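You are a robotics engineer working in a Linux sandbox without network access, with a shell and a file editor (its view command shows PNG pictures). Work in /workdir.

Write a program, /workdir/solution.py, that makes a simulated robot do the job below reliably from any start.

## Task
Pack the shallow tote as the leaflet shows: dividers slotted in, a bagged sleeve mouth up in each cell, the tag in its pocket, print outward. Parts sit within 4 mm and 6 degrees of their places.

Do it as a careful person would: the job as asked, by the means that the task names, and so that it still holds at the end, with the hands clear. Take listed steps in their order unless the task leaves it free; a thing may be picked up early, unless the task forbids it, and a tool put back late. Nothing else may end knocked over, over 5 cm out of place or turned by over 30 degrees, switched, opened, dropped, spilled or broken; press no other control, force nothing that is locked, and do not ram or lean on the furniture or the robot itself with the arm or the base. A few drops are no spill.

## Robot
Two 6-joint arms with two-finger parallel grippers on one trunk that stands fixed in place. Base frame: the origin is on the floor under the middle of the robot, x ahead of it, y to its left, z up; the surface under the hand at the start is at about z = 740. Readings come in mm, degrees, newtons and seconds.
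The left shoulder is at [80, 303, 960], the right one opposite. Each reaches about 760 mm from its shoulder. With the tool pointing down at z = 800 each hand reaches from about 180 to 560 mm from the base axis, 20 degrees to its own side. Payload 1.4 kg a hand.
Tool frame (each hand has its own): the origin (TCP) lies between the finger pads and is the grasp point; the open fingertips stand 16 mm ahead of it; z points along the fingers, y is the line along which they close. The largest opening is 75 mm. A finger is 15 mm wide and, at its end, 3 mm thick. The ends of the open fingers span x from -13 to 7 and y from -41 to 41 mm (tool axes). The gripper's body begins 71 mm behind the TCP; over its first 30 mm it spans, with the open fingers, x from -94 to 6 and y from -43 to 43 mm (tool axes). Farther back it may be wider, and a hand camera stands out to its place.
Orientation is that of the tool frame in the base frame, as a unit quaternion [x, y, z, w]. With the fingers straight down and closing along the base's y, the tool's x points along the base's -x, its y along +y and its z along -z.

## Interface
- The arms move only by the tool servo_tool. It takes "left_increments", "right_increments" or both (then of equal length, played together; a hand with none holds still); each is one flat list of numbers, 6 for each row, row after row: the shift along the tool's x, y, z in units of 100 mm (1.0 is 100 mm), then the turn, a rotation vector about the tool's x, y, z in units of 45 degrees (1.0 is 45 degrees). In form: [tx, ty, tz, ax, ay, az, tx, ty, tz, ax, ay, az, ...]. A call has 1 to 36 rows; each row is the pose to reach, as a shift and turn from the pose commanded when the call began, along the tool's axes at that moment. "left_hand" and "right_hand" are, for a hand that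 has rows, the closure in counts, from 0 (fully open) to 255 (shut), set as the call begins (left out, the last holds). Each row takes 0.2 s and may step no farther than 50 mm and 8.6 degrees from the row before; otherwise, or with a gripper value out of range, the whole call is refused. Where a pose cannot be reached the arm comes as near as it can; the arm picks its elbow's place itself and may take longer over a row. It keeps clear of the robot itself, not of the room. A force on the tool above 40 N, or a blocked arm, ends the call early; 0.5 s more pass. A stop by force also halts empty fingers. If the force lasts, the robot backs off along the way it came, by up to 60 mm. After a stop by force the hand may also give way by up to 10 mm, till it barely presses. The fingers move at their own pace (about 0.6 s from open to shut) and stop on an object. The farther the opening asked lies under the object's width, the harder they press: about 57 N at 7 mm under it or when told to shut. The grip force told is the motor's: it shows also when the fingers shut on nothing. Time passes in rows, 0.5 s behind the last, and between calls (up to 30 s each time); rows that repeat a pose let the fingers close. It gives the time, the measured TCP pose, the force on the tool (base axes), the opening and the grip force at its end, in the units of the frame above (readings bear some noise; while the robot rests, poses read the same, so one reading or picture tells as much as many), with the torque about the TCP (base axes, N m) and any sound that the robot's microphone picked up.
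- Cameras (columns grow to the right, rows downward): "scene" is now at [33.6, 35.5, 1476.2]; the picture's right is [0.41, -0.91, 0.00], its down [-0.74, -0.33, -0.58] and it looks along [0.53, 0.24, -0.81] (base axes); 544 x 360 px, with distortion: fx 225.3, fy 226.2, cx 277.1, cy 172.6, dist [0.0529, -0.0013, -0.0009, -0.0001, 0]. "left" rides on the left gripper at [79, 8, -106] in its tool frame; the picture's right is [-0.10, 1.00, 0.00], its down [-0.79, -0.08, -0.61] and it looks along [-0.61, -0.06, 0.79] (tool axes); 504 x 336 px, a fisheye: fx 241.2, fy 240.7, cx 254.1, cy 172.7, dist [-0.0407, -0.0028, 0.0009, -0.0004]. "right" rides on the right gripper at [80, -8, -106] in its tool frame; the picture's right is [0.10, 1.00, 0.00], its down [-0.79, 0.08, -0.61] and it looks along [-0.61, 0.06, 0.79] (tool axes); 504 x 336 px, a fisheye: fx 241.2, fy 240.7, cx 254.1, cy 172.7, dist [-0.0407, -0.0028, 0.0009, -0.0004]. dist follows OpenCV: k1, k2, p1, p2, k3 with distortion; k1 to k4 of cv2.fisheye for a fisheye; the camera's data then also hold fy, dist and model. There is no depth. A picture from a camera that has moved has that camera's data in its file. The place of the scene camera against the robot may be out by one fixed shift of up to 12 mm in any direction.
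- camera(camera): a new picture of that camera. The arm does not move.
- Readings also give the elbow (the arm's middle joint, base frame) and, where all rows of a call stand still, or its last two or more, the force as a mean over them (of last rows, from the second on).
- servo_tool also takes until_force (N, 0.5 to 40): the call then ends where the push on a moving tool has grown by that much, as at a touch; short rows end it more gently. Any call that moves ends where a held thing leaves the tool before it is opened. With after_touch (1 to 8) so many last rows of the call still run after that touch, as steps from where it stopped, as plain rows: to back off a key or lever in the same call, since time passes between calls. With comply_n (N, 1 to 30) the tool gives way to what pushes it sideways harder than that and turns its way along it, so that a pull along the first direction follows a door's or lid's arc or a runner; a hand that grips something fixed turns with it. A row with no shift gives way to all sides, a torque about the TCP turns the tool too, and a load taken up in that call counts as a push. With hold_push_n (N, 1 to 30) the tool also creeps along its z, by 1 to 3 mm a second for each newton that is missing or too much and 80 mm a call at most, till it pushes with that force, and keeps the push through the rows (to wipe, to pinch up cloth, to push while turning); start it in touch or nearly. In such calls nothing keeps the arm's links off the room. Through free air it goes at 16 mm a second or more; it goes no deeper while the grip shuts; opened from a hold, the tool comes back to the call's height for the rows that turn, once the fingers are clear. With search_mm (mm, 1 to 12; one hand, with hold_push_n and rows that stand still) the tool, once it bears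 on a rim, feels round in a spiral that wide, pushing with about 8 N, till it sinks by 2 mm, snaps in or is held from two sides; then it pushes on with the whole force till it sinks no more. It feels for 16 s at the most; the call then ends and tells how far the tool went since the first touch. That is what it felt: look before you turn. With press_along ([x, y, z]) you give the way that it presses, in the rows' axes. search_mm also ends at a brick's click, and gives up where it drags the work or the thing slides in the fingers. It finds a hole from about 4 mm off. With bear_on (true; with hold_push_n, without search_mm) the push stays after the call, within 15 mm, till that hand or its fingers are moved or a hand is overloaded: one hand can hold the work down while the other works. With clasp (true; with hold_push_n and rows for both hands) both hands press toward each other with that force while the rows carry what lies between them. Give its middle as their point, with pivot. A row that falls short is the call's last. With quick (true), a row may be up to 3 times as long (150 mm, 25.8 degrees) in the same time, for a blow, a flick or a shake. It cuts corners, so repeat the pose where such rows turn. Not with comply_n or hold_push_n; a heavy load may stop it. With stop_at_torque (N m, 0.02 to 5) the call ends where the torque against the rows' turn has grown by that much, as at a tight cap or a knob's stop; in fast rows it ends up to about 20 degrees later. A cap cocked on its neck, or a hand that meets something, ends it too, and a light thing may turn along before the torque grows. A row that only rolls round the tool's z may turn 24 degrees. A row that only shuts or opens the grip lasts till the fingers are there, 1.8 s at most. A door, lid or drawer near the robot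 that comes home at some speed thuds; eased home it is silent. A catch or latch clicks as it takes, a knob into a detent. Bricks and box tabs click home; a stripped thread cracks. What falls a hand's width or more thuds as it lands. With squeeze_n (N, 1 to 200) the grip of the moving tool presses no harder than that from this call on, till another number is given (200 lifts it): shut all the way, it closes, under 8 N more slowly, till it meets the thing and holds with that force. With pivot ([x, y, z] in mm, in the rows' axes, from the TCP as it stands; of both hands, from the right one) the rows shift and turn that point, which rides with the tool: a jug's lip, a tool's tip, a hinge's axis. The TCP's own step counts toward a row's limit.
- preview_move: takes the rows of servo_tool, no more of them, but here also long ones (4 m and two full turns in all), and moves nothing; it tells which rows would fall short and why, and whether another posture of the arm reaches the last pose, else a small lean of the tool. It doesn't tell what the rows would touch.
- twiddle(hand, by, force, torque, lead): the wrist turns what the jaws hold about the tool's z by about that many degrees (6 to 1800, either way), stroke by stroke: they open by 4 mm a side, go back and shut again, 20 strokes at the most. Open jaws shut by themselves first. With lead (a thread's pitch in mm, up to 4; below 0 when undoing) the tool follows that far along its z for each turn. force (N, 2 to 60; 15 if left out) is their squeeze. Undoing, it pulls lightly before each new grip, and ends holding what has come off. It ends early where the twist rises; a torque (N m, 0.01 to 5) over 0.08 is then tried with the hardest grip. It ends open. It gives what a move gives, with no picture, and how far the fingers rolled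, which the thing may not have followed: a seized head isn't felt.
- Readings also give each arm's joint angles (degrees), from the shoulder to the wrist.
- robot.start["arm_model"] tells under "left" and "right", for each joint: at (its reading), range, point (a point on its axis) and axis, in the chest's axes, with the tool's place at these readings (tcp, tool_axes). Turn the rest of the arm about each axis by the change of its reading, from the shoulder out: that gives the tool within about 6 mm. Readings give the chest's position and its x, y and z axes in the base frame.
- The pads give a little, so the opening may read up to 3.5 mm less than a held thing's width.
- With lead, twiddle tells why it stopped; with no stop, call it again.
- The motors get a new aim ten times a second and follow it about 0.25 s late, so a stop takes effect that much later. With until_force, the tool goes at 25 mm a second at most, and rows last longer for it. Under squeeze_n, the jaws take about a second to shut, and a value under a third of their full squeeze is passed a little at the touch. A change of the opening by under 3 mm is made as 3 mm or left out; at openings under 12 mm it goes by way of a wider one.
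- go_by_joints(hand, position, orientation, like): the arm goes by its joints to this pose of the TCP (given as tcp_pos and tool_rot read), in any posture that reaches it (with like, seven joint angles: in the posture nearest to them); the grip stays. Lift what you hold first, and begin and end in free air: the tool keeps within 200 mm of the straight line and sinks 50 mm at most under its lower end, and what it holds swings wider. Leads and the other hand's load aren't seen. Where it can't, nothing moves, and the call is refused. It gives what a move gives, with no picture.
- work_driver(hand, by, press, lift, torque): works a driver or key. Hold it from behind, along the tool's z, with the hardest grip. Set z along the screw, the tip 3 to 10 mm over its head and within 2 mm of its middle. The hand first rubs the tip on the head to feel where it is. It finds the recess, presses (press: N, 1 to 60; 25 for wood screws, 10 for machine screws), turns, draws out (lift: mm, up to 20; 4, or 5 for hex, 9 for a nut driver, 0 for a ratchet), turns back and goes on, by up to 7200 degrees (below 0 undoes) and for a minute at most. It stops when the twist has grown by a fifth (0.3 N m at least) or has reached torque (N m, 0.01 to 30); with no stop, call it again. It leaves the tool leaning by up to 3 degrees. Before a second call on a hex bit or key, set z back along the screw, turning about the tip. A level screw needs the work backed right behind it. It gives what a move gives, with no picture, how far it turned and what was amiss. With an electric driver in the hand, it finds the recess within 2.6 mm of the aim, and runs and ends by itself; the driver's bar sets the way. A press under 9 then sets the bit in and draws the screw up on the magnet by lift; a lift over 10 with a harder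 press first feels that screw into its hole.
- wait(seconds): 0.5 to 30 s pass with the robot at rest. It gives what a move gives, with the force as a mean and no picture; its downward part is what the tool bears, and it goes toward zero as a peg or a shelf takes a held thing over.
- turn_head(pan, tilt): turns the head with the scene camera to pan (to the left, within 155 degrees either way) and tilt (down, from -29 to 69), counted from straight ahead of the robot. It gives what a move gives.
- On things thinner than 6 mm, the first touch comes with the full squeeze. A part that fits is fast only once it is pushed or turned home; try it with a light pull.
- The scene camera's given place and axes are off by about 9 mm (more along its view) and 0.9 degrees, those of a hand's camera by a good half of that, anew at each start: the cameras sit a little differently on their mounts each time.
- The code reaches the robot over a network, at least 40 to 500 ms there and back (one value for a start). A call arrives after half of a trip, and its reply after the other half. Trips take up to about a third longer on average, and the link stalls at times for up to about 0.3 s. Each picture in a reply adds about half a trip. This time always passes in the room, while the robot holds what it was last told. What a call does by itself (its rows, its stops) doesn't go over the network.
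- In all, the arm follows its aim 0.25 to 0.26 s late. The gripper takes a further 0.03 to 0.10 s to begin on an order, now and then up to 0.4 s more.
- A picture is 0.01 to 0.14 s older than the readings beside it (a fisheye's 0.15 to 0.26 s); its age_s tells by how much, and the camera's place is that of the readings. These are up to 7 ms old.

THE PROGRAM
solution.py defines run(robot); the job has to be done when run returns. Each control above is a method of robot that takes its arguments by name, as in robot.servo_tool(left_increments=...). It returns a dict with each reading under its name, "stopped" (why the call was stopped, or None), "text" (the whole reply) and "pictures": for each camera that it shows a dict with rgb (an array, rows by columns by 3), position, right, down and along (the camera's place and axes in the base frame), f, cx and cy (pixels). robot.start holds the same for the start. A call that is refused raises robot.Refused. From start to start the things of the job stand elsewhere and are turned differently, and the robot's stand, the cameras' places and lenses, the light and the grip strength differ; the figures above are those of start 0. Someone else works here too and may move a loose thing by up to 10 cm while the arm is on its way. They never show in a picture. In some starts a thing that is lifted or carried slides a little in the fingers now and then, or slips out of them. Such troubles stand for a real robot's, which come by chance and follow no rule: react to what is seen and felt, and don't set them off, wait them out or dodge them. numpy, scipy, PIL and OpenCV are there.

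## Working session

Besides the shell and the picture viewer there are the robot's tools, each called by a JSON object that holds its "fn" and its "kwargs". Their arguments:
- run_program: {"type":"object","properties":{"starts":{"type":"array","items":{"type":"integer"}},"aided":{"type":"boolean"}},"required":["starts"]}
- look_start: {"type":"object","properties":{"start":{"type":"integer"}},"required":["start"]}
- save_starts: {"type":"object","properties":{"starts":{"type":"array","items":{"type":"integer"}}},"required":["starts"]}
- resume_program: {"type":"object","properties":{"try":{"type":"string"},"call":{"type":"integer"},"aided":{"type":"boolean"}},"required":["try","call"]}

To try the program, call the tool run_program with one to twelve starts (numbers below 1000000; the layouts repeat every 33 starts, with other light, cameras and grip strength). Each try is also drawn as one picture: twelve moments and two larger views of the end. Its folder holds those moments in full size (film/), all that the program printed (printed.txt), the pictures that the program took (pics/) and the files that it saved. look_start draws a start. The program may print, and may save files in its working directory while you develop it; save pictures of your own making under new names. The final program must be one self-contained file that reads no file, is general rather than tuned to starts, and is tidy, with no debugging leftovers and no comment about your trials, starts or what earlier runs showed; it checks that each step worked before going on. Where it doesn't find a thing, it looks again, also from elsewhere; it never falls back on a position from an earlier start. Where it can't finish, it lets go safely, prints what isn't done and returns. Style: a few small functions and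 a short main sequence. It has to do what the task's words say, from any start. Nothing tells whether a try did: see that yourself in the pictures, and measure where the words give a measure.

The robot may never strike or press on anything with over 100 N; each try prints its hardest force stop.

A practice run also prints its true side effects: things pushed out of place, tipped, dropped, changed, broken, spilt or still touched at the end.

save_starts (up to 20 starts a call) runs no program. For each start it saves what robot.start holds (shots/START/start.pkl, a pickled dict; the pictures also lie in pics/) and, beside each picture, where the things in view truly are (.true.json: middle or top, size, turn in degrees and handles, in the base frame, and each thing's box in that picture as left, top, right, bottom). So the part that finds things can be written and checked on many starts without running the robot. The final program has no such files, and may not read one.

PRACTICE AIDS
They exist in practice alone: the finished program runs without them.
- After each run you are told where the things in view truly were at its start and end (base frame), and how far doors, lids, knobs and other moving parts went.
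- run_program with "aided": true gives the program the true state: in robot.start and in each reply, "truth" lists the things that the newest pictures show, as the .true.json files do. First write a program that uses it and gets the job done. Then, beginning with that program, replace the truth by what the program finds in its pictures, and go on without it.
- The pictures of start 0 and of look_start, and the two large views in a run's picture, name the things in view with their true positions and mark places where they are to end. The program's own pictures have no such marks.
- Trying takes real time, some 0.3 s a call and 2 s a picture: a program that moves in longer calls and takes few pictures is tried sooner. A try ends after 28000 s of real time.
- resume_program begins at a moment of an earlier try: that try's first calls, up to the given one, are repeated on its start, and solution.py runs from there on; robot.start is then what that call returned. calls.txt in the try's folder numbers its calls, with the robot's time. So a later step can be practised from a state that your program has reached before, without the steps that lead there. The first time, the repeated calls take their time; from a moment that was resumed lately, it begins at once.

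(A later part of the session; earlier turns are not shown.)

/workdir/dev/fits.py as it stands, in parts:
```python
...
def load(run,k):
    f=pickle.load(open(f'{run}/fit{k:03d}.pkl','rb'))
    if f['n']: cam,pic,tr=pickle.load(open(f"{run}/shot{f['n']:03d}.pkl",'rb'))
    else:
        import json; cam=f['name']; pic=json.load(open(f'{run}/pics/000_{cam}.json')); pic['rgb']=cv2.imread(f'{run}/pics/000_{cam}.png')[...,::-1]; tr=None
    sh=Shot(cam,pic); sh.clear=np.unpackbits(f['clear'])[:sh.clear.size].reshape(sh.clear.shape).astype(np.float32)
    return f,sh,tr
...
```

```bash
cd /workdir; cat src/g_survey.py src/e_find.py; cat dev/tip.py; cat dev/log.py
```

```text
# ---------------------------------------------------------------- looking round

HEAD_POSES = ((8., 56.), (24., 52.), (-10., 52.))
FARTHEST_PICK = 680.
LEAST_MATCH, LEAST_MEAN_MATCH = .22, .29


def calibrate(bench):
    """Finds how each hand's camera sits, from the fingers in its picture."""
    for hand, arm in bench.arms.items():
        bench.belief.observe(Shot(hand, bench.robot.start['pictures'][hand]), hand, finger_model(arm.opening))


def look_across(bench, hand, pose, keep_clear_of=(), angles=(30., 40., 50.), distances=(300., 360., 420., 480.)):
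    """Takes a hand's camera to where it sees a frame's origin from near by and about along its y. Tells if it could."""
    heading, angle, distance = grid(np.arange(0., 360., 10.), angles, distances).T
    sight = downward(heading, angle)[:, :3, Z]
    eyes = pose[:3, 3] - distance[:, None] * sight
    tools = shift(*eyes.T) @ downward(heading, angle - 18.) @ shift(*-bench.belief.mount[hand][:3, 3])
    others = np.array([bench.arms[OTHER[hand]].tool, *keep_clear_of])
    usable = (room(hand, tools) > 15.) & (norm(eyes[:, :2], axis=1) > 200.) & (eyes[:, X] > 100.)
    usable &= arms_gap(hand, tools[:, None], others).min(1) > 30.
    for index in np.argsort(-(abs(sight @ pose[:3, Y]) + .2) / distance):
        if usable[index] and arms_gap(hand, route(hand, bench.arms[hand].tool, tools[index]), others[0]).min() > 25.:
            bench.travel(hand, tools[index])
            return True
    return False


def look_down_on(bench, point):
    """A picture of a point in the tote, taken from above by the nearer hand."""
    hand = nearer_hand(point)
    bench.travel(OTHER[hand], rest_pose(OTHER[hand]))
    if not look_across(bench, hand, shift(*point) @ turn(X, 90.), (), (10., 20., 30., 40.), (235., 270., 320., 400.)):
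        raise Trouble('the tote is too far off to look into')
    shot = bench.look(hand)
    bench.find('tote', [shot])
    return shot


def best_guess(bench, shot, name, model, guesses, sigma=(12., 12., 3.)):
    """Takes the guess at a thing's place from which the most of its outline is found. Tells if it held."""
    def trial(guess):
        belief = copy.deepcopy(bench.belief)
        belief.reset(name, guess, sigma)
        return belief

    def found(guess):
        fit = trial(guess).fit(shot, name, model)
        return fit.found * fit.even_share

    best = trial(max(guesses, key=found)) if len(guesses) else None
    if best and best.observe(shot, name, model._replace(least_share=.8 * model.least_share), 1.):
        bench.belief.mean, bench.belief.cov = best.mean, best.cov
        return True
    return False


def find_tote(bench, shot):
    """Finds the tote afresh. Of its two turns, the one nearer to its last is taken."""
    guesses = tote_guesses(shot, bench.belief.camera(shot))
    flips = [180. * (abs(wrap(guess[2] - bench.belief['tote'][2])) > 90.) for guess in guesses]
    return best_guess(bench, shot, 'tote', TOTE_MODEL, [guess + [0., 0., flip] for guess, flip in zip(guesses, flips)])


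def find_stand(bench, shot):
    """Finds the stand by the yellow divider or, once that is out, round its last place."""
    search = partial(best_guess, bench, shot, 'stand', stand_model(bench.in_stand))
    if any(part is LONG for part in bench.in_stand):
        return search(stand_guesses(shot, bench.belief.camera(shot)))
    steps, last = np.arange(-105., 106., 30.), bench.belief['stand']
    return search([last]) or search(last + grid(steps, steps, [-10., 0., 10.])) or not bench.in_stand


def find_pocket(bench, overview):
    """Turns the tote's frame so that the pocket is toward -y, looking along the long walls until that is plain."""
    evidence = pocket_evidence(overview, bench.belief.relative(overview, 'tote')[0])
    views = [(hand, bench.tote @ shift(0., y, 25.) @ turn(Z, 90.)) for hand in HANDS for y in (-140., 140.)]
    for hand, wall in sorted(views, key=lambda view: norm(view[1][:3, 3] - arm_base(view[0]))):
        if look_across(bench, hand, wall):
            shot = bench.look(hand)
            if bench.see(shot, 'tote'):
                evidence += pocket_evidence(shot, bench.belief.relative(shot, 'tote')[0])
                if abs(evidence) > 4.5:
                    break
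    if abs(evidence) < 1.:
        raise Trouble("the tote's pocket was not seen")
    if evidence < 0:
        bench.belief.mean[bench.belief.index['tote']] += [0., 0., 180.]


def open_table(bench, shot):
    """The clear part of a picture, less the tote and the stand."""
    stand = apply(bench.belief.pose('stand'), box_points([*-STAND_HALF - 5., 0.], [*STAND_HALF + 5., 48.]))
    tote = apply(bench.tote, box_points([*-TOTE_HALF, 0.], [*TOTE_HALF, RIM]))
    return shot.without([apply(inv(bench.belief.camera(shot)), points) for points in (stand, tote)])


def outline(half, count=2):
    """Points round a level rectangle."""
    steps = np.linspace(-1., 1., count)
    return np.vstack([grid(steps, [-1., 1.], [0.]), grid([-1., 1.], steps, [0.])]) * [*half, 0.]


def find_bounds(bench, shot):
    """Finds the corners of the free part of the table."""
    edge = partial(table_edge, shot, bench.belief.camera(shot))
    tote = apply(bench.tote, outline(TOTE_HALF))
    things = np.vstack([tote, apply(bench.belief.pose('stand'), outline(STAND_HALF))])
    low, high = things.min(0), things.max(0)
    front = edge(X, -1., low[X], (-350., 450.), low[X])
    leaflet = leaflet_edges(shot, bench.belief.camera(shot), open_table(bench, shot), bench.belief['tote'])
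    back = max(*tote[:, X], min(leaflet, default=[0.])[X] - 25.)
    depth = front + 30., front + 400.
    right, left = edge(Y, -1., low[Y] - 60., depth, low[Y] - 450.), edge(Y, 1., high[Y] + 60., depth, high[Y] + 450.)
    bench.bounds = np.array([[front, right], [back, left]])


def known_sleeve(bench, spot):
    return next((pose for pose in bench.known if norm(spot[:2] - middle_of(pose)[:2]) < 25.), None)


def find_sleeves(bench, shot):
    """Lists the likeliest spots of the sleeves on the table. One that seems just out of reach is sought at its edge."""
    def likelihood(spot):
        familiar = any(norm(spot[:2] - haunt) < 130. for haunt in bench.haunts)
        listed = any(norm(spot[:2] - pose[:2, 3]) < 30. for pose in bench.loose)
        on_leaflet = any(spot[X] > x - 8. and low - 15. < spot[Y] < high + 15. for x, low, high in leaflet)
        misses = sum(norm(spot[:2] - missed) < 30. for missed in bench.missed)
        return spot[2] * (1. + 2. * familiar + listed) / (1. + misses + 5. * on_leaflet)

    def standing(spot):
        pose = known_sleeve(bench, spot)
        pose = upright_sleeve(spot) if pose is None else pose
        reach = pose[:2, 3] - arm_base(nearer_hand(spot))[:2]
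        return shift(*unit(reach) * min(FARTHEST_PICK - norm(reach), 0.)) @ pose

    (front, right), (_, left) = bench.bounds
    view = shot, bench.belief.camera(shot), open_table(bench, shot), bench.belief['tote']
    leaflet = leaflet_edges(*view)
    spots = [spot for spot in sleeve_spots(*view) if spot[X] > front and right + 10. < spot[Y] < left - 10.
             and norm(spot[:2] - arm_base(nearer_hand(spot))[:2]) < FARTHEST_PICK + 50.]
    off_table = bench.tracked is SLEEVE and (bench.holder is not None or bench.stray is not None)
    count = sum(step.part is SLEEVE for step in bench.todo) - off_table
    bench.loose = [standing(spot) for spot in sorted(spots, key=likelihood, reverse=True)[:count]]
    bench.haunts = bench.haunts or [pose[:2, 3] for pose in bench.loose]


def inspect(bench, sleeve):
    """Looks at a loose sleeve from several sides, to learn whether it is there and how it rests.

    A sleeve that is upside down also shows most lines of an upright one, so upright has to win by a margin.
    """
    bench.loose = [pose for pose in bench.loose if pose is not sleeve]
    spot, views = middle_of(sleeve), []
    hand, poses = nearer_hand(spot), resting_poses(spot)
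    bench.travel(OTHER[hand], rest_pose(OTHER[hand]))
    for heading in (0., 60., 120.):
        if look_across(bench, hand, shift(*spot) @ turn(Z, heading), (), (25., 35., 45.), (225., 270., 320.)):
            shot = bench.look(hand)
            views.append([bench.match(shot, pose) for pose in poses])
    if not views:
        return bench.loose.append(sleeve)
    scores = np.mean([[score for score, _ in view] for view in views], 0)
    best = (scores + .01 * poses[:, :3, Z] @ sleeve[:3, Z] - .03 * poses[:, Z, Z]).argmax()
    if scores[best] < LEAST_MEAN_MATCH:
        return bench.missed.append(spot[:2])
    bench.loose.append(np.median([view[best][1] for view in views], 0))
    bench.known.append(bench.loose[-1])


def find_stray(bench):
    """Looks whether the part that has gone from a hand stands in the tote."""
    part, lost = bench.tracked, bench.part
    if gap_to(bench.tote, TOTE_HALF, lost[None, :3, 3])[0] < 60.:
        shot = look_down_on(bench, np.r_[lost[:2, 3], TABLE + SLEEVE_HEIGHT])
        seats = [step.seat @ shift(y=y) for step in bench.todo if step.part is part for y in (0., -12., 12.)]
        bench.track(part, 'tote', np.eye(4), [1.] * 6)
        if best_guess(bench, shot, 'part', part.models[0], untwist(np.array(seats)), [6., 6., 2., 2., 2., .5]):
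            bench.stray = inv(bench.tote) @ bench.part


def survey(bench):
    """Finds the things on the table with the head's camera, turning it if they are not found."""
    bench.rest()
    for pan, tilt in HEAD_POSES:
        bench.robot.turn_head(pan=pan, tilt=tilt)
        shot = bench.look('scene')
        if find_tote(bench, shot) and find_stand(bench, shot):
            if bench.bounds is None:
                bench.sleeves_hand = 'left' if bench.belief['stand'][Y] < bench.belief['tote'][Y] else 'right'
                find_pocket(bench, shot)
                find_bounds(bench, shot)
            return find_sleeves(bench, shot)
    raise Trouble('the tote and the stand were not both found')


# ---------------------------------------------------------------- finding things afresh

MAP_X, MAP_Y, MAP_STEP = np.arange(130., 830., 2.), np.arange(-640., 800., 2.), 2.
MAP = grid(MAP_X, MAP_Y).reshape(len(MAP_X), len(MAP_Y), 2)


def top_view(shot, camera, clear, height):
    """The picture and its clear part, redrawn on a level map at this height over the table."""
    points = np.concatenate([MAP, np.full(MAP.shape[:2] + (1,), TABLE + height)], -1)
    pixels = shot.project(apply(inv(camera), points))
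    return sample(shot.rgb, pixels), sample(clear, pixels) > .99


def blob_places(mask, length, width):
    """(x, y, yaw) of the blobs in a map, the one most like a given rectangle first."""
    mask = cv2.morphologyEx(mask.astype(np.uint8), cv2.MORPH_CLOSE, np.ones((5, 5), np.uint8))
    blobs = []
    for contour in cv2.findContours(mask, cv2.RETR_EXTERNAL, cv2.CHAIN_APPROX_SIMPLE)[0]:
        corners = cv2.boxPoints(cv2.minAreaRect(contour))[:, ::-1] * MAP_STEP + MAP[0, 0]
        short, long = sorted(np.diff(corners[:3], axis=0), key=norm)
        misfit = abs(norm(long) - length) + abs(norm(short) - width)
        if misfit < length / 2:
            blobs.append((misfit, [*corners.mean(0), angle_of(*long)]))
    return [np.array(place) for _, place in sorted(blobs)]


def tote_guesses(shot, camera):
    rgb, clear = top_view(shot, camera, shot.clear, .75 * RIM)
    return blob_places(clear & (is_blue(rgb) > 0), 315., 215.)[:2]


def relief(image):
    """How far a map stands out from its wider surroundings."""
    return blur(image, 1.) - cv2.medianBlur(np.clip(image + .5, 0, 255).astype(np.uint8), 45)


def stand_guesses(shot, camera):
    """Where the stand may be, going by the yellow divider in it."""
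    rgb, clear = top_view(shot, camera, shot.clear, 42.)
    places = blob_places(clear & (yellowness(rgb) > 20.) & (relief(yellowness(rgb)) > 12.), LONG.size[X], 20.)[:3]
    return [np.r_[(on_table(place + [0, 0, flip]) @ inv(LONG.clip))[:2, 3], place[2] + flip] for place in places for flip in (0, 180)]


def table_edge(shot, camera, axis, side, inner, span, unseen):
    """Where the first long line crosses an axis, going to one side from an inner point."""
    tones = blur(np.log(top_view(shot, camera, shot.clear, 0.)[0] + 20.), 1.)
    steps = np.moveaxis(norm(np.gradient(tones, axis=axis), axis=-1), axis, 0)
    along, across = (MAP_X, MAP_Y) if axis == X else (MAP_Y, MAP_X)
    columns = np.flatnonzero((across > span[0]) & (across < span[1]))
    rows = np.arange(len(along))[:, None, None] + np.linspace(-.06, .06, 13)[:, None] * (columns - columns.mean())
    line = np.percentile(steps[np.clip(rows.round().astype(int), 0, len(along) - 1), columns], 30, axis=-1).max(1)
    outward = side * (along - inner)
    strong = (line > max(.012, 4 * np.median(line))) & (outward > -5.)
    return along[(line * (abs(outward - outward[strong].min() - 8.) < 12.)).argmax()] if strong.any() else unseen


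def leaflet_edges(shot, camera, clear, tote):
    """(x, least y, greatest y) of the long edges behind the tote at which something pale begins."""
    rgb, clear = top_view(shot, camera, clear, 0.)
    tones = np.log(rgb + 20.)
    steps = (np.roll(tones, -4, 0) - np.roll(tones, 4, 0)).min(-1)
    edges = (steps > .15) & np.roll(clear, -4, 0) & np.roll(clear, 4, 0) & (MAP[..., X] > tote[X]) & (abs(MAP[..., Y] - tote[Y]) < 350.)
    boxes = cv2.connectedComponentsWithStats(edges.astype(np.uint8))[2][1:]
    return [(MAP_X[row], MAP_Y[column], MAP_Y[column + width - 1]) for column, row, width, _, _ in boxes if width * MAP_STEP > 120.]


def sleeve_spots(shot, camera, clear, tote):
    """(x, y, strength) of the small pale spots on the table that the tote stands on, the strongest first."""
    rgb, clear = top_view(shot, camera, clear, SLEEVE_HEIGHT / 2)
    tones = np.log(rgb + 20.)
    table = np.median(tones[clear & (is_blue(rgb) == 0) & (abs(norm(MAP - tote[:2], axis=-1) - 200.) < 40.)], 0)
    grey = np.ptp(blur(tones, 2.) - table, axis=-1) < .2
    pale = blur(np.clip(relief(100. * tones.mean(-1) - 300.), 0., 20.) * (clear & grey), 6.)
    (xx, xy), (_, yy) = (np.gradient(part) for part in np.gradient(pale))
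    roundness = -36. * ((xx + yy) / 2 + np.hypot((xx - yy) / 2, xy))
    ring = turn(Z, np.arange(0., 360., 10.))[:, :2, 0] * 44. / MAP_STEP
    spots = []
    for cell in np.argwhere((pale == cv2.dilate(pale, np.ones((21, 21), np.uint8))) & (pale > 5.)):
        around = sample(tones, (cell + ring)[:, ::-1]) - table
        level = around.mean(1)
        plain = (np.ptp(around, axis=1) < .12) & (abs(level - np.median(level)) < .15) & (abs(level - .1) < .5)
        spots.append([*MAP[tuple(cell)], plain.mean() * np.sqrt(pale[tuple(cell)] * max(roundness[tuple(cell)], 0.))])
    spots = np.array(spots).reshape(-1, 3)
    return spots[np.argsort(-spots[:, 2])]


def match_sleeve(shot, camera, pose, is_hidden, reach):
    """Shifts a sleeve's pose over the table to where the picture follows its lines best. Gives a score and that pose."""
    tones, lines = np.log(brightness(shot.rgb) + 20.), sleeve_lines(apply(inv(pose), camera[:3, 3]))
    weight = lines[:, 6] * ~is_hidden(apply(pose, lines[:, :3]))
    for sigma, steps in ((1.1, np.arange(-reach, reach + 1., 1.5)), (.6, np.arange(-1.5, 1.6, .5))):
        trials = shift(*grid(steps, steps).T) @ pose
        pixels, ahead = (shot.project(apply(inv(camera) @ pose, lines[:, :3] + step)) for step in (0., lines[:, 3:6]))
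        slopes = np.dstack(np.gradient(blur(tones, sigma))[::-1]) * shot.clear[..., None]
        slopes, way = sample(slopes, shot.project(apply(inv(camera) @ trials, lines[:, :3]))), unit(ahead - pixels)
        across, along = abs(slopes[..., X] * way[:, Y] - slopes[..., Y] * way[:, X]), abs((slopes * way).sum(-1))
        scores = (across - along) / (.015 + norm(slopes, axis=-1)) @ weight / np.sqrt(170. * max(weight.clip(0.).sum(), 50.))
        pose = trials[scores.argmax()]
    return scores.max(), pose


def pocket_evidence(shot, pose):
    """How much the bulges in the tote's outline speak for a pocket on its -y side rather than its +y side, in mm."""
    eye, blue, evidence = inv(pose)[:3, 3], solid_blue(shot.rgb), 0.
    along, out, level = np.arange(-105., 106., 5.), np.arange(-14., 22.), RIM / 2
    y, z = np.array([[TOTE_HALF[Y], TOTE_HALF[Y], 105., 106.], [RIM, FOOT, 50., FOOT]])
    for side in (-1, 1):
        wall, pocket = (side * eye[Y] + (y - side * eye[Y]) * (eye[Z] - level) / (eye[Z] - z)).reshape(2, 2).max(1)
        pixels = shot.project(apply(pose, grid(along, side * (wall + out), [level]))).reshape(len(along), -1, 2)
        extent = np.where(sample(shot.clear, pixels).min(1) > .99, sample(blue, pixels).sum(1) / 100., np.nan)
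        left, middle, right = (np.median(extent[abs(along - x) < 16.]) for x in (-90., 0., 90.))
        if pocket > wall + 5. and abs(left - right) < 8.:
            evidence -= side * np.nan_to_num(np.clip(middle - (left + right) / 2, 0., pocket - wall) - (pocket - wall) / 2)
    return evidence
def _tip(bench, sleeve, leans, tilt, far=380.):
    picks=[sleeve_pick(bench,h,g,sleeve) for h in HANDS for g in side_grasps(*leans)]
    for pick in sorted(filter(None,picks),key=lambda p:-p.merit):
        spots = grid(*map(np.arange, bench.bounds[0] + 55., bench.bounds[1] - [20., 55.], (15., 15.)))
        awkward = np.maximum(abs(norm(spots - arm_base(pick.hand)[:2], axis=1) - far) - 60., 0.)
        others = np.array([pose[:2, 3] for pose in bench.loose if pose is not pick.sleeve] + [[0., 0.]])
        free = np.minimum(norm(spots[:, None] - others, axis=-1).min(1) - 30., np.minimum(gap_to(bench.tote, TOTE_HALF, spots), gap_to(bench.belief.pose('stand'), STAND_HALF, spots)))
        merit = 8. * np.minimum(free, 60.) - 10. * awkward - .3*norm(spots - pick.pose[:2, 3], axis=1)
        for spot in spots[np.argsort(-merit)][:60]:
            for heading in angle_of(*spot - arm_base(pick.hand)[:2]) + _rng.permutation(np.arange(0., 360., 30.)):
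                place=sleeve_pick(bench,pick.hand,pick.grasp,tipped_sleeve(spot,heading,tilt))
                if place:
                    take_sleeve(bench,pick); set_down(bench,place); return place.sleeve
    raise Trouble('cannot tip')
def _spoil(bench):
    global _rng
    _rng=np.random.default_rng(int(abs(bench.belief['tote'][0])*10)); bad=[]
    for k,s in enumerate(sorted(bench.loose,key=lambda p:abs(norm(p[:2,3]-arm_base('left')[:2])-380))[:2]):
        s=next(p for p in bench.loose if norm(p-s)<30)
        s=_tip(bench,s,(51.,-39.),90.,380. if k==0 else _rng.uniform(300,520))
        if k==0:
            try: s=_tip(bench,s,(141.,-129.,130.,-140.),180.)
            except Trouble as t: print(t)
        bad.append(s); print('spoilt',middle_of(s).round(),round(np.degrees(np.arccos(s[2,2]))))
    bench.known=[p for p in bench.loose if is_upright(p)]
def _right(bench):
    for _ in range(6):
        bad=[p for p in bench.loose if not is_upright(p)]
        if not bad: return
        park_sleeve(bench,bad,bench.tote[None])
def run(robot):
    robot=_Proxy(robot); bench=Bench(robot); calibrate(bench); persist(bench,survey)
    try:
        try: _spoil(bench)
        except Trouble as t: print('spoiling:',t)
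        recover(bench); persist(bench,_right)
    except Trouble as t: print('trouble',t)
    bench.rest(); print('end',[(t['centre'],t['tilt']) for t in robot.camera(camera='scene')['truth'] if t['tilt']>3 and 'sleeve' in t['name']])
import pickle as _pk, time as _tm, sys as _sys
np.set_printoptions(precision=2, suppress=True, linewidth=220, formatter=dict(float=lambda v: '%g' % (round(v, 2) + 0.)))
_logf = open('log.txt', 'w')
_N = dict(shot=0, fit=0, calls=0, t0=_tm.time(), clock=0.)
def log(*a):
    print('[%d t%.0f]' % (_N['calls'], _N['clock']), *a, file=_logf, flush=True)
class _Proxy:
    def __init__(s, robot): s._r = robot; s.start = robot.start; s.Refused = robot.Refused; s.truth = robot.start.get('truth')
    def __getattr__(s, name):
        f = getattr(s._r, name)
        def call(**k):
            _N['calls'] += 1
            r = f(**k)
            _N['clock'] = r.get('clock', _N['clock'])
            if name == 'camera':
                _N['shot'] += 1; _N['last'] = r.get('truth')
                r['pictures'][k['camera']]['n'] = _N['calls']
                _pk.dump((k['camera'], r['pictures'][k['camera']], r.get('truth')), open('shot%03d.pkl' % _N['calls'], 'wb'))
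            elif r.get('stopped') or 'hear' in r.get('text', '').lower() or 'sound' in r.get('text', '').lower():
                log('REPLY', name, r.get('stopped'), '|', r['text'][:30].replace('\n', ' '), {k: v for k, v in r.items() if 'sound' in k or 'hear' in k})
            return r
        return call
_fit_edges = fit_edges
def fit_edges(shot, model, pose, prior):
    fit = _fit_edges(shot, model, pose, prior)
    _N.setdefault('fits', []).append((fit, pose, prior, model))
    return fit
_observe = Belief.observe
def _obs(self, shot, name, model, *a, **k):
    _N['fits'] = []; cov = self.cov
    ok = _observe(self, shot, name, model, *a, **k)
    fs = _N['fits']; wide = len(fs) > 1 and (not ok or fs[1][0].found > 1.15 * fs[0][0].found + 4 or fs[0][0].share < model.least_share or fs[0][0].surprise > 3.8)
    fit, pose, prior, model = fs[int(wide)]
    n = shot.picture.get('n', 0); _N['fit'] += 1
    extra = self[name].round(1) if name in ('tote', 'stand') else ''
    b = _N.get('bench')
    if name == 'part' and b:
        rel = inv(self.pose('tote')) @ self.pose('part'); part, seat = min([s for s in STEPS if s.part is b.tracked], key=lambda s: norm((s.seat - rel)[:2, 3]))
        seats = seat @ turn(Z, part.turns); e = untwist(inv(seats) @ rel); e = e[abs(e[:, 5]).argmin()]
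        extra = 'seat %s' % e.round(1) if norm(e[:2]) < 40 else 'at %s' % self.pose('part')[:3, 3].round(1)
    tr = _N.get('last') or []
    if name == 'part' and b and tr:
        P = self.pose('part') @ shift(z=-b.tracked.size[Z] / 2); c = P[:3, 3]
        t = min(tr, key=lambda t: norm(t['centre'] - c) + 1e3 * (b.tracked.name.split()[0] not in t['name']))
        to = [q for q in tr if 'blue tote' in q['name']]
        d = c - t['centre']
        if to and not isinstance(extra, str): pass
        if to and extra.startswith('seat'):
            d = d - ((self.pose('tote') @ shift(0, -4, 30))[:3, 3] - to[0]['centre']); d = P[:3, :3].T @ d
        extra += ' err %s tilt %s/%.0f' % (d.round(0), t['tilt'], np.degrees(np.arccos(min(1, P[2, 2]))))
    log('f%d' % _N['fit'], shot.camera[0], name, ('ok' if ok else 'FAIL') + (' W(%d)' % fs[0][0].found if wide else ''), fit.found, '%.2f/%.2f' % (fit.share, fit.even_share), fit.offset.round(1), 'm%.1f' % np.sqrt(fit.offset @ inv(prior) @ fit.offset), extra)
    final = pose @ twist(fit.offset)
    _pk.dump(dict(n=n, name=name, ok=ok, pose=pose, prior=prior, fit=tuple(fit), edges=model.edges(inv(final)[:3, 3]), clear=np.packbits(shot.clear > .5), camera=self.camera(shot),
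                  joints=dict(self.joints), mean=self.mean.copy(), feature=model.feature.__name__, tote=self.pose('tote'), done=len(b.placed) if b else 0, held=bool(b and b.holder)), open('fit%03d.pkl' % _N['fit'], 'wb'))
    return ok
Belief.observe = _obs
_binit = Bench.__init__
def _bi(self, robot):
    _binit(self, robot); _N['bench'] = self
Bench.__init__ = _bi
def _traced(name):
    f = globals()[name]
    def g(*a, **k):
        log('==', name, 'step', len(_N['bench'].placed))
        try: return f(*a, **k)
        except Trouble as t:
            log('!!', name, t)
            if not getattr(t, 'told', 0): t.told = 1; print('t%.0f' % _N['clock'], 'step', len(_N['bench'].placed), name, t)
            raise
    globals()[name] = g
for _n in 'take_flat insert_flat slot_in slide_into_pocket take_sleeve set_in_cell drag_tote recover set_down plan_drag find_stray survey check_seated check_sleeves'.split():
    if _n in globals(): _traced(_n)
_match = Bench.match
def _mt(self, shot, sleeve, *a):
    r = _match(self, shot, sleeve, *a)
    if a: log('wide', r[0], r[1][:2, 3]); print('t%.0f' % _N['clock'], 'wide search'); return r
    pass; _N.setdefault('m', []).append((shot, r, self.belief.camera(shot), _N.get('last'))); return r
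Bench.match = _mt
_inspect = inspect
def inspect(bench, sleeve):
    _N['m'] = []; log('== inspect', middle_of(sleeve).round()); n = len(bench.loose)
    _inspect(bench, sleeve)
    S = np.array([m[1][0] for m in _N['m']]).reshape(-1, 38)
    tr = [t for m in _N['m'][::38] for t in m[3] or [] if 'sleeve' in t['name']]
    t = min(tr, key=lambda t: norm(t['centre'] - middle_of(sleeve))) if tr else dict(tilt=None, centre=None)
    for m in _N['m'][::38]:
        _N.setdefault('views', []).append(dict(picture=m[0].picture, cam=m[0].camera, clear=np.packbits(m[0].clear > .5), camera=m[2], pose=bench.loose[-1] if len(bench.loose) == n else sleeve, truth=m[3], tote=bench.tote))
    _pk.dump(_N.get('views', []), open('views.pkl', 'wb'))
    P = bench.loose[-1] if len(bench.loose) == n else None
    if len(S):
        a = S.mean(0); k = a[2:].argmax()
        msg = ('inspect', len(S), 'views: up %.2f inv %.2f lying %.2f (rev %.2f)' % (a[0], a[1], a[2 + k], a[2 + (k + 18) % 36]), '->', None if P is None else (middle_of(P).round(), round(np.degrees(np.arccos(P[2, 2])))), 'truth', t['centre'], t['tilt'])
    else: msg = ('inspect: no views',)
    log(*msg); print('t%.0f' % _N['clock'], *msg)
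_follow = Arm.follow
def _fol(self, poses, learn=.5):
    try:
        _follow(self, poses, learn)
    finally:
        e = self.tool[:3, 3] - poses[-1][:3, 3]
        log('mv', self.hand[0], len(poses), poses[-1][:3, 3].round(0), 'miss', e.round(1), untwist(inv(poses[-1]) @ self.tool)[3:].round(1), 'room %.0f' % room(self.hand, np.array(poses)).min(), 'w', self.opening, '' if np.any(learn) else 'c')
Arm.follow = _fol
_grip = Arm.set_opening
def _gr(self, *a, **k):
    r = _grip(self, *a, **k); log('grip', self.hand, float(a[0]), self.opening); return r
Arm.set_opening = _gr
def _score(robot):
    if robot.truth is None: return
    tr = robot.camera(camera='scene')['truth']; g = lambda n: [t for t in tr if n in t['name']]
    to = g('blue tote')
    if not to: return
    T = on_table([*to[0]['centre'][:2], to[0]['yaw']]) @ shift(0, 4.); out = []
    for part, seat in STEPS:
        c = (T @ seat @ shift(z=-part.size[Z] / 2)); ts = g(part.name)
        t = min(ts, key=lambda t: norm(t['centre'] - c[:3, 3])) if ts else None
        out.append('%.1f%s' % (norm(t['centre'] - c[:3, 3]), '/%d' % t['tilt'] if t['tilt'] else '') if t else '?')
    print('errors', ' '.join(out))
_pe = pocket_evidence
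def pocket_evidence(shot, pose):
    e = _pe(shot, pose); log('pocket', shot.camera, round(float(e), 1)); return e
if 'run' in globals():
    _run = run
    def run(robot):
        try:
            _p = _Proxy(robot); _run(_p); _score(_p)
        finally:
            print('calls', _N['calls'], 'shots', _N['shot'], 'clock', _N['clock'], 'real %.0f' % (_tm.time() - _N['t0']))
```

```bash
cd /workdir; cat src/d_arm.py; grep -n "" runs/039_start16/log.txt | sed -n 1,400p | grep -n -E "==|!!|inspect|mv|grip" | sed -n 30,130p
```

```text
# ---------------------------------------------------------------- moving an arm

FULL_OPENING = 75.
TRAVEL_HEIGHT = TABLE + 135.
FRICTION_LEAD = np.array([.2, .4, 0., 0., .25, .15])
FAST, SLOW = 35., 8.


def polar(hand, tool):
    """A tool pose as azimuth, radius, height, heading against the azimuth, bank and lean."""
    x, y, _ = tool[:3, 3] - arm_base(hand)
    heading, bank, pitch = Rotation.from_matrix((tool @ turn(Y, 180.))[:3, :3]).as_euler('ZXY', degrees=True)
    return np.array([angle_of(x, y), np.hypot(x, y), tool[Z, 3], wrap(heading - angle_of(x, y)), bank, -pitch])


def from_polar(hand, values):
    azimuth, radius, height, heading, bank, lean = np.moveaxis(np.asarray(values, float), -1, 0)
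    return (shift(*arm_base(hand)[:2]) @ turn(Z, azimuth) @ shift(radius, 0., height)
            @ turn(Z, heading) @ turn(X, bank) @ downward(0., lean))


def within_reach(hand, values):
    """The pose, drawn toward the shoulder as far as it takes to reach it."""
    poses = from_polar(hand, values - np.arange(0., 90., 2.)[:, None] * np.eye(6)[1])
    return poses[np.minimum(room(hand, poses), 10.).argmax()]


def row_count(change, step):
    return int(np.ceil(max(norm(change[:3]) / step, norm(change[3:]) / min(step / 3, 7.), .01)))


def straight(start, goal, step):
    change = untwist(inv(start) @ goal)
    return start @ twist(np.linspace(0., change, row_count(change, step) + 1)[1:])


def route(hand, start, goal, height=TRAVEL_HEIGHT):
    """Poses that lead up, round the shoulder at a safe height, and down to the goal."""
    ends = np.array([polar(hand, start), polar(hand, goal)])
    ends[:, 2] = np.maximum(ends[:, 2], height)
    change = ends[1] - ends[0]
    swing = abs(change[0]) * np.radians(ends[:, 1].max())
    count = row_count(np.r_[swing, change[1:3], change[0] + change[3], change[4:]], FAST)
    poses = [start]
    for pose in [within_reach(hand, values) for values in np.linspace(*ends, count + 1)] + [goal]:
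        poses.extend(straight(poses[-1], pose, 1.2 * FAST))
    return np.array(poses[1:])


def rest_pose(hand):
    return from_polar(hand, [75. * SIDE[hand], 290., TABLE + 250., 0., 0., 10.])


class Trouble(Exception):
    """A step did not go as it should."""


class Arm:
    """Moves one arm to true poses, allowing for what is known of its errors."""

    def __init__(self, robot, belief, hand):
        self.robot, self.belief, self.hand = robot, belief, hand
        self.aim, self.gripping, self.stopped_at = tool_reading(robot.start, hand), False, 0.
        self.read(robot.start)

    @property
    def tool(self):
        return self.belief.pose(self.hand)

    def read(self, reply):
        self.reading, self.opening = tool_reading(reply, self.hand), reply[self.hand + '_gripper_width']
        self.belief.moved(self.hand, self.reading)
        if self.gripping and self.opening < .7:
            self.gripping = False
            raise Trouble(f'what the {self.hand} hand held has slipped out')

    def as_read(self, pose):
        """The joint readings at which the tool truly has this pose."""
        joints = inverse(self.hand, pose)[0]
        return np.clip(joints - self.belief.joint_errors(self.hand, joints, self.belief.mean), JOINT_LOW + 1.5, JOINT_HIGH - 1.5)

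    def servo(self, aims, **options):
        rows = (untwist(inv(self.aim) @ aims) / np.repeat([100., 45.], 3)).round(6)
        try:
            reply = self.robot.servo_tool(**{self.hand + '_increments': rows.ravel().tolist()}, **options)
        except self.robot.Refused as refusal:
            raise Trouble(f'a move was refused: {refusal}') from refusal
        stopped = reply['stopped'] or next((reply[key] for key in reply if 'out of reach' in key and rows.any()), None)
        self.aim = tool_reading(reply, self.hand) if stopped else aims[-1]
        self.read(reply)
        if stopped:
            self.stopped_at = reply['clock']
            raise Trouble(f'the {self.hand} arm stopped: {stopped}')

    def follow(self, poses, learn=.5):
        """Goes through the poses. A share of what the arm falls short is made up in later moves: give 0 where it touches."""
        joints = np.array([self.belief.joints[self.hand]] + [self.as_read(pose) for pose in poses])
        leads = FRICTION_LEAD * np.clip(np.diff(joints, axis=0) / .15, -1., 1.)
        aims = [self.aim]
        for aim in forward(self.hand, joints[1:] + leads):
            aims.extend(straight(aims[-1], aim, 48.))
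        aims = np.array(aims[1:] + 2 * aims[-1:])
        for first in range(0, len(aims), 36):
            self.servo(aims[first:first + 36])
        short = untwist(inv(forward(self.hand, joints[-1])) @ self.reading)
        self.aim = self.aim @ twist(short * np.minimum(learn, 4. / (norm(short) + 1e-9)))

    def move(self, goals, step=SLOW, learn=.5):
        """Goes in straight lines from goal to goal."""
        poses = [self.tool]
        for goal in goals:
            poses.extend(straight(poses[-1], goal, step))
        self.follow(poses[1:], learn)

    def reach(self, goal, tolerance):
        """Goes straight to a pose in free air, and makes sure that it got there."""
        for _ in range(3):
            self.move([goal])
            miss = norm((self.tool - goal)[:3, 3])
            if miss < tolerance:
                return
        if miss > 2.5 * tolerance:
            raise Trouble(f'something is in the way of the {self.hand} hand')

    def rise(self, height):
        self.move([shift(z=height) @ self.tool], learn=0.)

    def set_opening(self, opening):
        self.gripping = False
        self.servo(self.aim[None], **{self.hand + '_hand': int(round(255 * (1 - opening / FULL_OPENING)))})

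    def grip(self, name, width):
        """Shuts the fingers on something of this width, and opens them again if that is not what they meet."""
        before = self.opening
        self.set_opening(0.)
        if not max(width - 4., .8) < self.opening < width + 3.:
            self.set_opening(before)
            raise Trouble(f'the {name} was not gripped')
        self.gripping = True
45:45:[31 t72] grip left 70.0 69.9
46:46:[32 t76] mv l 13 [382 464 832] miss [1 -0.9 -0.8] [0.1 -0.1 0] room 41 w 69.9 
48:48:[34 t78] mv l 5 [375 457 794] miss [-0.2 -0.1 -0.7] [0.1 0.1 0.2] room 33 w 69.9 
50:50:[36 t80] mv l 3 [374 457 772] miss [-1 0 -1] [0.1 0.1 0.1] room 32 w 69.9 
51:51:[37 t81] grip left 0.0 47.1
52:52:[37 t81] == set_down step 0
53:53:[38 t88] mv l 25 [366 483 801] miss [-4.1 -1.9 -4.2] [-0.4 -1.4 -0.4] room 32 w 47.1 
54:54:[39 t89] mv l 4 [366 483 768] miss [-0.9 -1 0.8] [-0.2 0 -0.4] room 54 w 47.1 c
55:55:[40 t90] grip left 58.0 58.0
56:56:[41 t92] mv l 6 [367 484 814] miss [0.3 0.9 1.1] [0.5 0.1 0.1] room 54 w 58.0 c
57:57:[41 t92] == recover step 0
58:58:[41 t92] == survey step 0
59:59:[43 t101] mv r 36 [135 -580 990] miss [-1 2.1 2.6] [-0.7 -0.4 0.1] room 20 w 57.9 
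60:60:[44 t106] mv l 16 [135 580 990] miss [-0.8 2.5 0.3] [0.7 -0.1 -0.5] room 26 w 58.0 
63:63:[46 t107] == inspect [370 -190 755]
64:64:[47 t115] mv r 26 [363 -230 856] miss [0.9 -1.9 -0.1] [0.3 0.3 0.3] room 48 w 57.9 
65:65:[49 t122] mv r 20 [339 -164 856] miss [-1 0.6 -0.2] [-0.3 -0.1 -0.4] room 47 w 57.9 
66:66:[51 t126] mv r 11 [332 -204 856] miss [0.8 0.5 -0.5] [0.3 0.2 0.1] room 40 w 57.9 
67:67:[52 t126] inspect 3 views: up 0.47 inv 0.54 lying 0.32 (rev 0.28) -> (array([371, -190, 755]), 180) truth [370.0, -189.0, 755.0] 180
68:68:[52 t126] == inspect [402 488 755]
69:69:[53 t133] mv r 18 [135 -580 990] miss [-1.2 -1 -1.1] [-0.2 0 -0.2] room 48 w 57.9 
70:70:[54 t137] mv l 13 [410 447 855] miss [2.1 -1.5 2] [0.5 0.4 0.1] room 48 w 58.0 
71:71:[56 t144] mv l 20 [362 501 855] miss [-0.6 0.6 1.1] [-0.3 -0.1 -0.4] room 64 w 58.0 
72:72:[58 t148] mv l 11 [371 460 855] miss [-1.8 -1.8 0.5] [0.3 0.1 0] room 57 w 58.0 
73:73:[59 t148] inspect 3 views: up 0.24 inv 0.21 lying 0.45 (rev 0.35) -> (array([386, 480, 764]), 90) truth [389.0, 475.0, 764.0] 90
74:74:[59 t148] == take_sleeve step 0
75:75:[60 t151] grip left 70.0 69.9
76:76:[61 t158] mv l 29 [365 -189 832] miss [-1.4 -1.9 -0.7] [0 0.1 0.2] room 46 w 69.9 
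79:79:[63 t160] mv l 5 [365 -192 794] miss [0.9 0.9 -0.3] [0.1 0 0.1] room 43 w 69.9 
80:80:[64 t162] mv l 3 [365 -192 772] miss [0.4 0.5 -0.9] [-0.1 0.2 0.1] room 45 w 69.9 
81:81:[65 t164] grip left 0.0 47.1
82:82:[65 t164] == set_down step 0
83:83:[66 t170] mv l 26 [326 102 799] miss [-1.9 -0.1 -5.8] [0.2 -0.9 -0.5] room 22 w 47.1 
84:84:[67 t172] mv l 4 [326 102 766] miss [-1.3 2.2 1.7] [0.5 0.2 0.3] room 45 w 47.1 c
85:85:[68 t173] grip left 58.0 58.1
86:86:[69 t175] mv l 6 [325 104 813] miss [-0.2 1.4 0.1] [0.1 0.1 0.1] room 45 w 58.0 c
87:87:[69 t175] == inspect [335 115 764]
88:88:[70 t179] mv l 14 [327 156 864] miss [0.3 0.6 1.9] [-0.2 0.6 0.5] room 45 w 58.0 
89:89:[72 t184] mv l 11 [295 128 864] miss [0 0.4 0.4] [-0.1 -0.2 0.2] room 38 w 58.0 
90:90:[74 t189] mv l 11 [304 87 864] miss [-0.4 -0.3 0.4] [-0.4 0.4 0] room 38 w 58.0 
91:91:[75 t189] inspect 3 views: up 0.24 inv 0.19 lying 0.45 (rev 0.38) -> (array([332, 119, 764]), 90) truth [330.0, 125.0, 764.0] 90
92:92:[75 t189] == take_sleeve step 0
93:93:[76 t192] grip left 70.0 69.9
94:94:[77 t196] mv l 17 [371 488 830] miss [-1.4 0.3 0.7] [-0.1 -0.3 0] room 42 w 69.9 
95:95:[79 t198] mv l 6 [359 496 792] miss [0.5 0.7 -0.2] [-0.3 -0.1 -0.1] room 71 w 69.9 
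96:96:[80 t200] mv l 3 [359 496 770] miss [1 0 1.1] [0 0 0.3] room 71 w 69.9 
97:97:[81 t201] grip left 0.0 0.0
98:98:[82 t202] grip left 69.9 69.9
99:99:[82 t202] !! take_sleeve the sleeve was not gripped
100:100:[82 t202] == recover step 0
101:101:[82 t202] == survey step 0
102:102:[83 t208] mv l 21 [135 580 990] miss [2 -0.4 -1.4] [0.3 0 0.4] room 48 w 69.9 
105:105:[85 t209] == inspect [466 486 755]
106:106:[86 t214] mv l 16 [474 445 855] miss [-1 0.8 1.8] [0.2 0.3 0.1] room 49 w 69.9 
107:107:[88 t221] mv l 20 [426 499 855] miss [-0.5 -0.2 -1.3] [-0.2 0.2 -0.1] room 81 w 69.9 
108:108:[90 t226] mv l 11 [435 458 855] miss [0.2 0.3 0.5] [0.1 0 0.1] room 108 w 69.9 
109:109:[91 t226] inspect 3 views: up 0.29 inv 0.23 lying 0.47 (rev 0.42) -> (array([450, 472, 764]), 90) truth [455.0, 470.0, 764.0] 90
110:110:[91 t226] == take_sleeve step 0
111:111:[92 t229] grip left 70.0 69.9
112:112:[93 t233] mv l 15 [340 134 830] miss [0.1 0.7 1.4] [-0.1 -0.1 -0.1] room 48 w 69.9 
115:115:[95 t235] mv l 6 [339 138 792] miss [0.4 0.1 0] [-0.1 0.2 -0.4] room 90 w 69.9 
116:116:[96 t237] mv l 3 [339 138 770] miss [2 -1.2 13.8] [-0.1 0.1 -1.1] room 106 w 69.9 
117:117:[97 t238] mv l 2 [339 138 770] miss [2.9 -0.5 13.4] [0 0.2 -1.1] room 110 w 69.9 
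118:118:[98 t240] mv l 2 [339 138 770] miss [2.4 -1 13] [-0.2 0.2 -1.1] room 110 w 69.9 
119:119:[98 t240] !! take_sleeve something is in the way of the left hand
120:120:[98 t240] == recover step 0
121:121:[98 t240] == survey step 0
122:122:[99 t245] mv l 22 [135 580 990] miss [1 3.9 -17] [0.9 0.2 0.4] room 22 w 69.9 
125:125:[101 t246] == inspect [344 126 755]
126:126:[102 t253] mv l 26 [336 167 855] miss [-2 1.6 -12] [-0.2 -0.2 0.7] room 57 w 69.9 
127:127:[104 t258] mv l 11 [304 139 855] miss [-1.2 0.5 -7.5] [0.3 -0.5 0.5] room 29 w 69.9 
128:128:[106 t263] mv l 11 [313 98 855] miss [-1.3 -0.4 -2.8] [-0.1 0 0.2] room 29 w 69.9 
129:129:[107 t263] inspect 3 views: up 0.25 inv 0.19 lying 0.46 (rev 0.39) -> (array([334, 120, 764]), 90) truth [330.0, 125.0, 764.0] 90
130:130:[107 t263] == take_sleeve step 0
131:131:[108 t266] grip left 70.0 69.9
132:132:[109 t271] mv l 18 [449 482 830] miss [0.9 0.4 -1] [0.1 0 0.2] room 11 w 69.9 
133:133:[111 t273] mv l 5 [447 481 792] miss [-0.3 0.9 1.1] [0 0.1 0] room 30 w 69.9 
134:134:[112 t274] mv l 3 [448 481 770] miss [-0.6 -0.2 0.8] [-0.1 0.1 0.2] room 42 w 69.9 
135:135:[113 t276] grip left 0.0 47.1
136:136:[113 t276] == set_down step 0
137:137:[114 t279] mv l 10 [450 498 799] miss [-2.2 1 -5.3] [-0.7 -0.7 -0.2] room 10 w 47.1 
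138:138:[115 t281] mv l 4 [450 498 766] miss [0.1 0 3.6] [0.3 -0.1 0] room 109 w 47.1 c
139:139:[116 t282] grip left 58.0 58.1
140:140:[117 t284] mv l 6 [453 497 813] miss [1 -0.3 -0.7] [0.4 0.1 0] room 109 w 58.1 c
141:141:[117 t284] == inspect [455 490 764]
142:142:[118 t287] mv l 12 [463 449 864] miss [0.8 -0.7 4.2] [0.9 0.2 -0.8] room 84 w 58.1 
143:143:[120 t294] mv l 20 [415 503 864] miss [0.7 -0.5 1] [-0.1 -0.1 -0.1] room 89 w 58.1 
144:144:[122 t299] mv l 11 [424 462 864] miss [-0.4 -0.2 -0.6] [0.6 -0.1 0.3] room 108 w 58.1 
145:145:[123 t299] inspect 3 views: up 0.25 inv 0.20 lying 0.43 (rev 0.38) -> (array([460, 494, 764]), 90) truth [464.0, 488.0, 764.0] 90
146:146:[123 t299] == take_sleeve step 0
147:147:[124 t302] grip left 70.0 70.1
148:148:[125 t305] mv l 14 [342 135 830] miss [1.2 -0.1 -1.5] [-0.1 -0.5 -0.3] room 48 w 70.1 
151:151:[127 t308] mv l 5 [339 138 792] miss [-0.4 -0.8 0] [-0.4 0 0.1] room 91 w 70.1 
152:152:[128 t309] mv l 3 [340 138 770] miss [2.2 0 13.5] [0 0.1 -1] room 106 w 70.1 
153:153:[129 t311] mv l 2 [340 138 770] miss [2.5 -1.1 12.9] [0 0 -0.9] room 110 w 70.1 
154:154:[130 t312] mv l 2 [340 138 770] miss [2.8 -1 12.6] [-0.1 0.1 -0.9] room 110 w 70.1 
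155:155:[130 t312] !! take_sleeve something is in the way of the left hand
156:156:[130 t312] == recover step 0
157:157:[130 t312] == survey step 0
158:158:[131 t318] mv l 22 [135 580 990] miss [0.6 4 -18.4] [0.6 0.6 0.2] room 23 w 70.1 
161:161:[133 t319] == inspect [344 128 755]
```

```bash
cd /workdir; ls runs/039_start16 | head -30; ls runs/039_start16/shot* | tr '\n' ' '; cat > /tmp/v.py <<'E'
import pickle,sys,cv2,numpy as np
ims=[]
for f in sys.argv[1:]:
    cam,p,t=pickle.load(open(f,'rb'))
    im=cv2.resize(p['rgb'][...,::-1].copy(),None,fx=1.6,fy=1.6)
    print(f,cam,np.round(p['position']),np.round(p['along'],2),[(x['centre'],x['tilt'],x['yaw']) for x in (t or []) if 'sleeve' in x['name'] and x['tilt']>3])
    ims.append(im)
while len(ims)%2: ims.append(ims[0]*0)
cv2.imwrite('/tmp/a.png',np.vstack([np.hstack(ims[i:i+2]) for i in range(0,len(ims),2)]))
E
python /tmp/v.py runs/039_start16/shot094.pkl runs/039_start16/shot126.pkl runs/039_start28/shot079.pkl runs/039_start16/shot107.pkl
```

```text
calls.txt
film
film.png
fit001.pkl
fit002.pkl
fit003.pkl
fit004.pkl
fit005.pkl
fit006.pkl
fit007.pkl
fit008.pkl
fit009.pkl
fit010.pkl
fit011.pkl
fit012.pkl
fit013.pkl
fit014.pkl
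fit015.pkl
fit016.pkl
fit017.pkl
fit018.pkl
fit019.pkl
fit020.pkl
fit021.pkl
fit022.pkl
fit023.pkl
fit024.pkl
fit025.pkl
fit026.pkl
fit027.pkl
runs/039_start16/shot004.pkl runs/039_start16/shot006.pkl runs/039_start16/shot008.pkl runs/039_start16/shot012.pkl runs/039_start16/shot014.pkl runs/039_start16/shot023.pkl runs/039_start16/shot033.pkl runs/039_start16/shot035.pkl runs/039_start16/shot046.pkl runs/039_start16/shot048.pkl runs/039_start16/shot050.pkl runs/039_start16/shot052.pkl runs/039_start16/shot055.pkl runs/039_start16/shot057.pkl runs/039_start16/shot059.pkl runs/039_start16/shot062.pkl runs/039_start16/shot071.pkl runs/039_start16/shot073.pkl runs/039_start16/shot075.pkl runs/039_start16/shot078.pkl runs/039_start16/shot085.pkl runs/039_start16/shot087.pkl runs/039_start16/shot089.pkl runs/039_start16/shot091.pkl runs/039_start16/shot094.pkl runs/039_start16/shot101.pkl runs/039_start16/shot103.pkl runs/039_start16/shot105.pkl runs/039_start16/shot107.pkl runs/039_start16/shot110.pkl runs/039_start16/shot119.pkl runs/039_start16/shot121.pkl runs/039_start16/shot123.pkl runs/039_start16/shot126.pkl runs/039_start16/shot133.pkl runs/039_start16/shot135.pkl runs/039_start16/shot137.pkl runs/039_start16/shot139.pkl runs/039_start16/shot142.pkl runs/039_start16/shot152.pkl runs/039_start16/shot154.pkl runs/039_start16/shot156.pkl runs/039_start16/shot159.pkl runs/039_start16/shot166.pkl runs/039_start16/shot168.pkl runs/039_start16/shot170.pkl runs/039_start16/shot172.pkl runs/039_start16/shot175.pkl runs/039_start16/shot182.pkl runs/039_start16/shot184.pkl runs/039_start16/shot186.pkl runs/039_start16/shot188.pkl runs/039_start16/shot191.pkl runs/039_start16/shot198.pkl runs/039_start16/shot200.pkl runs/039_start16/shot202.pkl runs/039_start16/shot204.pkl runs/039_start16/shot207.pkl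 runs/039_start16/shot214.pkl runs/039_start16/shot216.pkl runs/039_start16/shot218.pkl runs/039_start16/shot220.pkl runs/039_start16/shot223.pkl runs/039_start16/shot230.pkl runs/039_start16/shot232.pkl runs/039_start16/shot234.pkl runs/039_start16/shot236.pkl runs/039_start16/shot239.pkl runs/039_start16/shot246.pkl runs/039_start16/shot248.pkl runs/039_start16/shot250.pkl runs/039_start16/shot252.pkl runs/039_start16/shot255.pkl runs/039_start16/shot262.pkl runs/039_start16/shot264.pkl runs/039_start16/shot266.pkl runs/039_start16/shot268.pkl runs/039_start16/shot271.pkl runs/039_start16/shot278.pkl runs/039_start16/shot280.pkl runs/039_start16/shot282.pkl runs/039_start16/shot284.pkl runs/039_start16/shot287.pkl runs/039_start16/shot293.pkl runs/039_start16/shot094.pkl left [334. 135. 959.] [ 0.05  0.01 -1.  ] [([330.0, 125.0, 764.0], 90, -33.0), ([455.0, 470.0, 764.0], 90, -1.0)]
runs/039_start16/shot126.pkl left [336. 134. 956.] [ 0.05  0.01 -1.  ] [([330.0, 125.0, 764.0], 90, -33.0), ([464.0, 488.0, 764.0], 90, -155.0)]
runs/039_start28/shot079.pkl left [427. 233. 960.] [-0.04  0.03 -1.  ] [([326.0, -1.0, 764.0], 90, -131.0), ([438.0, 249.0, 764.0], 90, 140.0)]
runs/039_start16/shot107.pkl left [205.  43. 907.] [ 0.83  0.4  -0.38] [([330.0, 125.0, 764.0], 90, -33.0), ([455.0, 470.0, 764.0], 90, -1.0)]
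```

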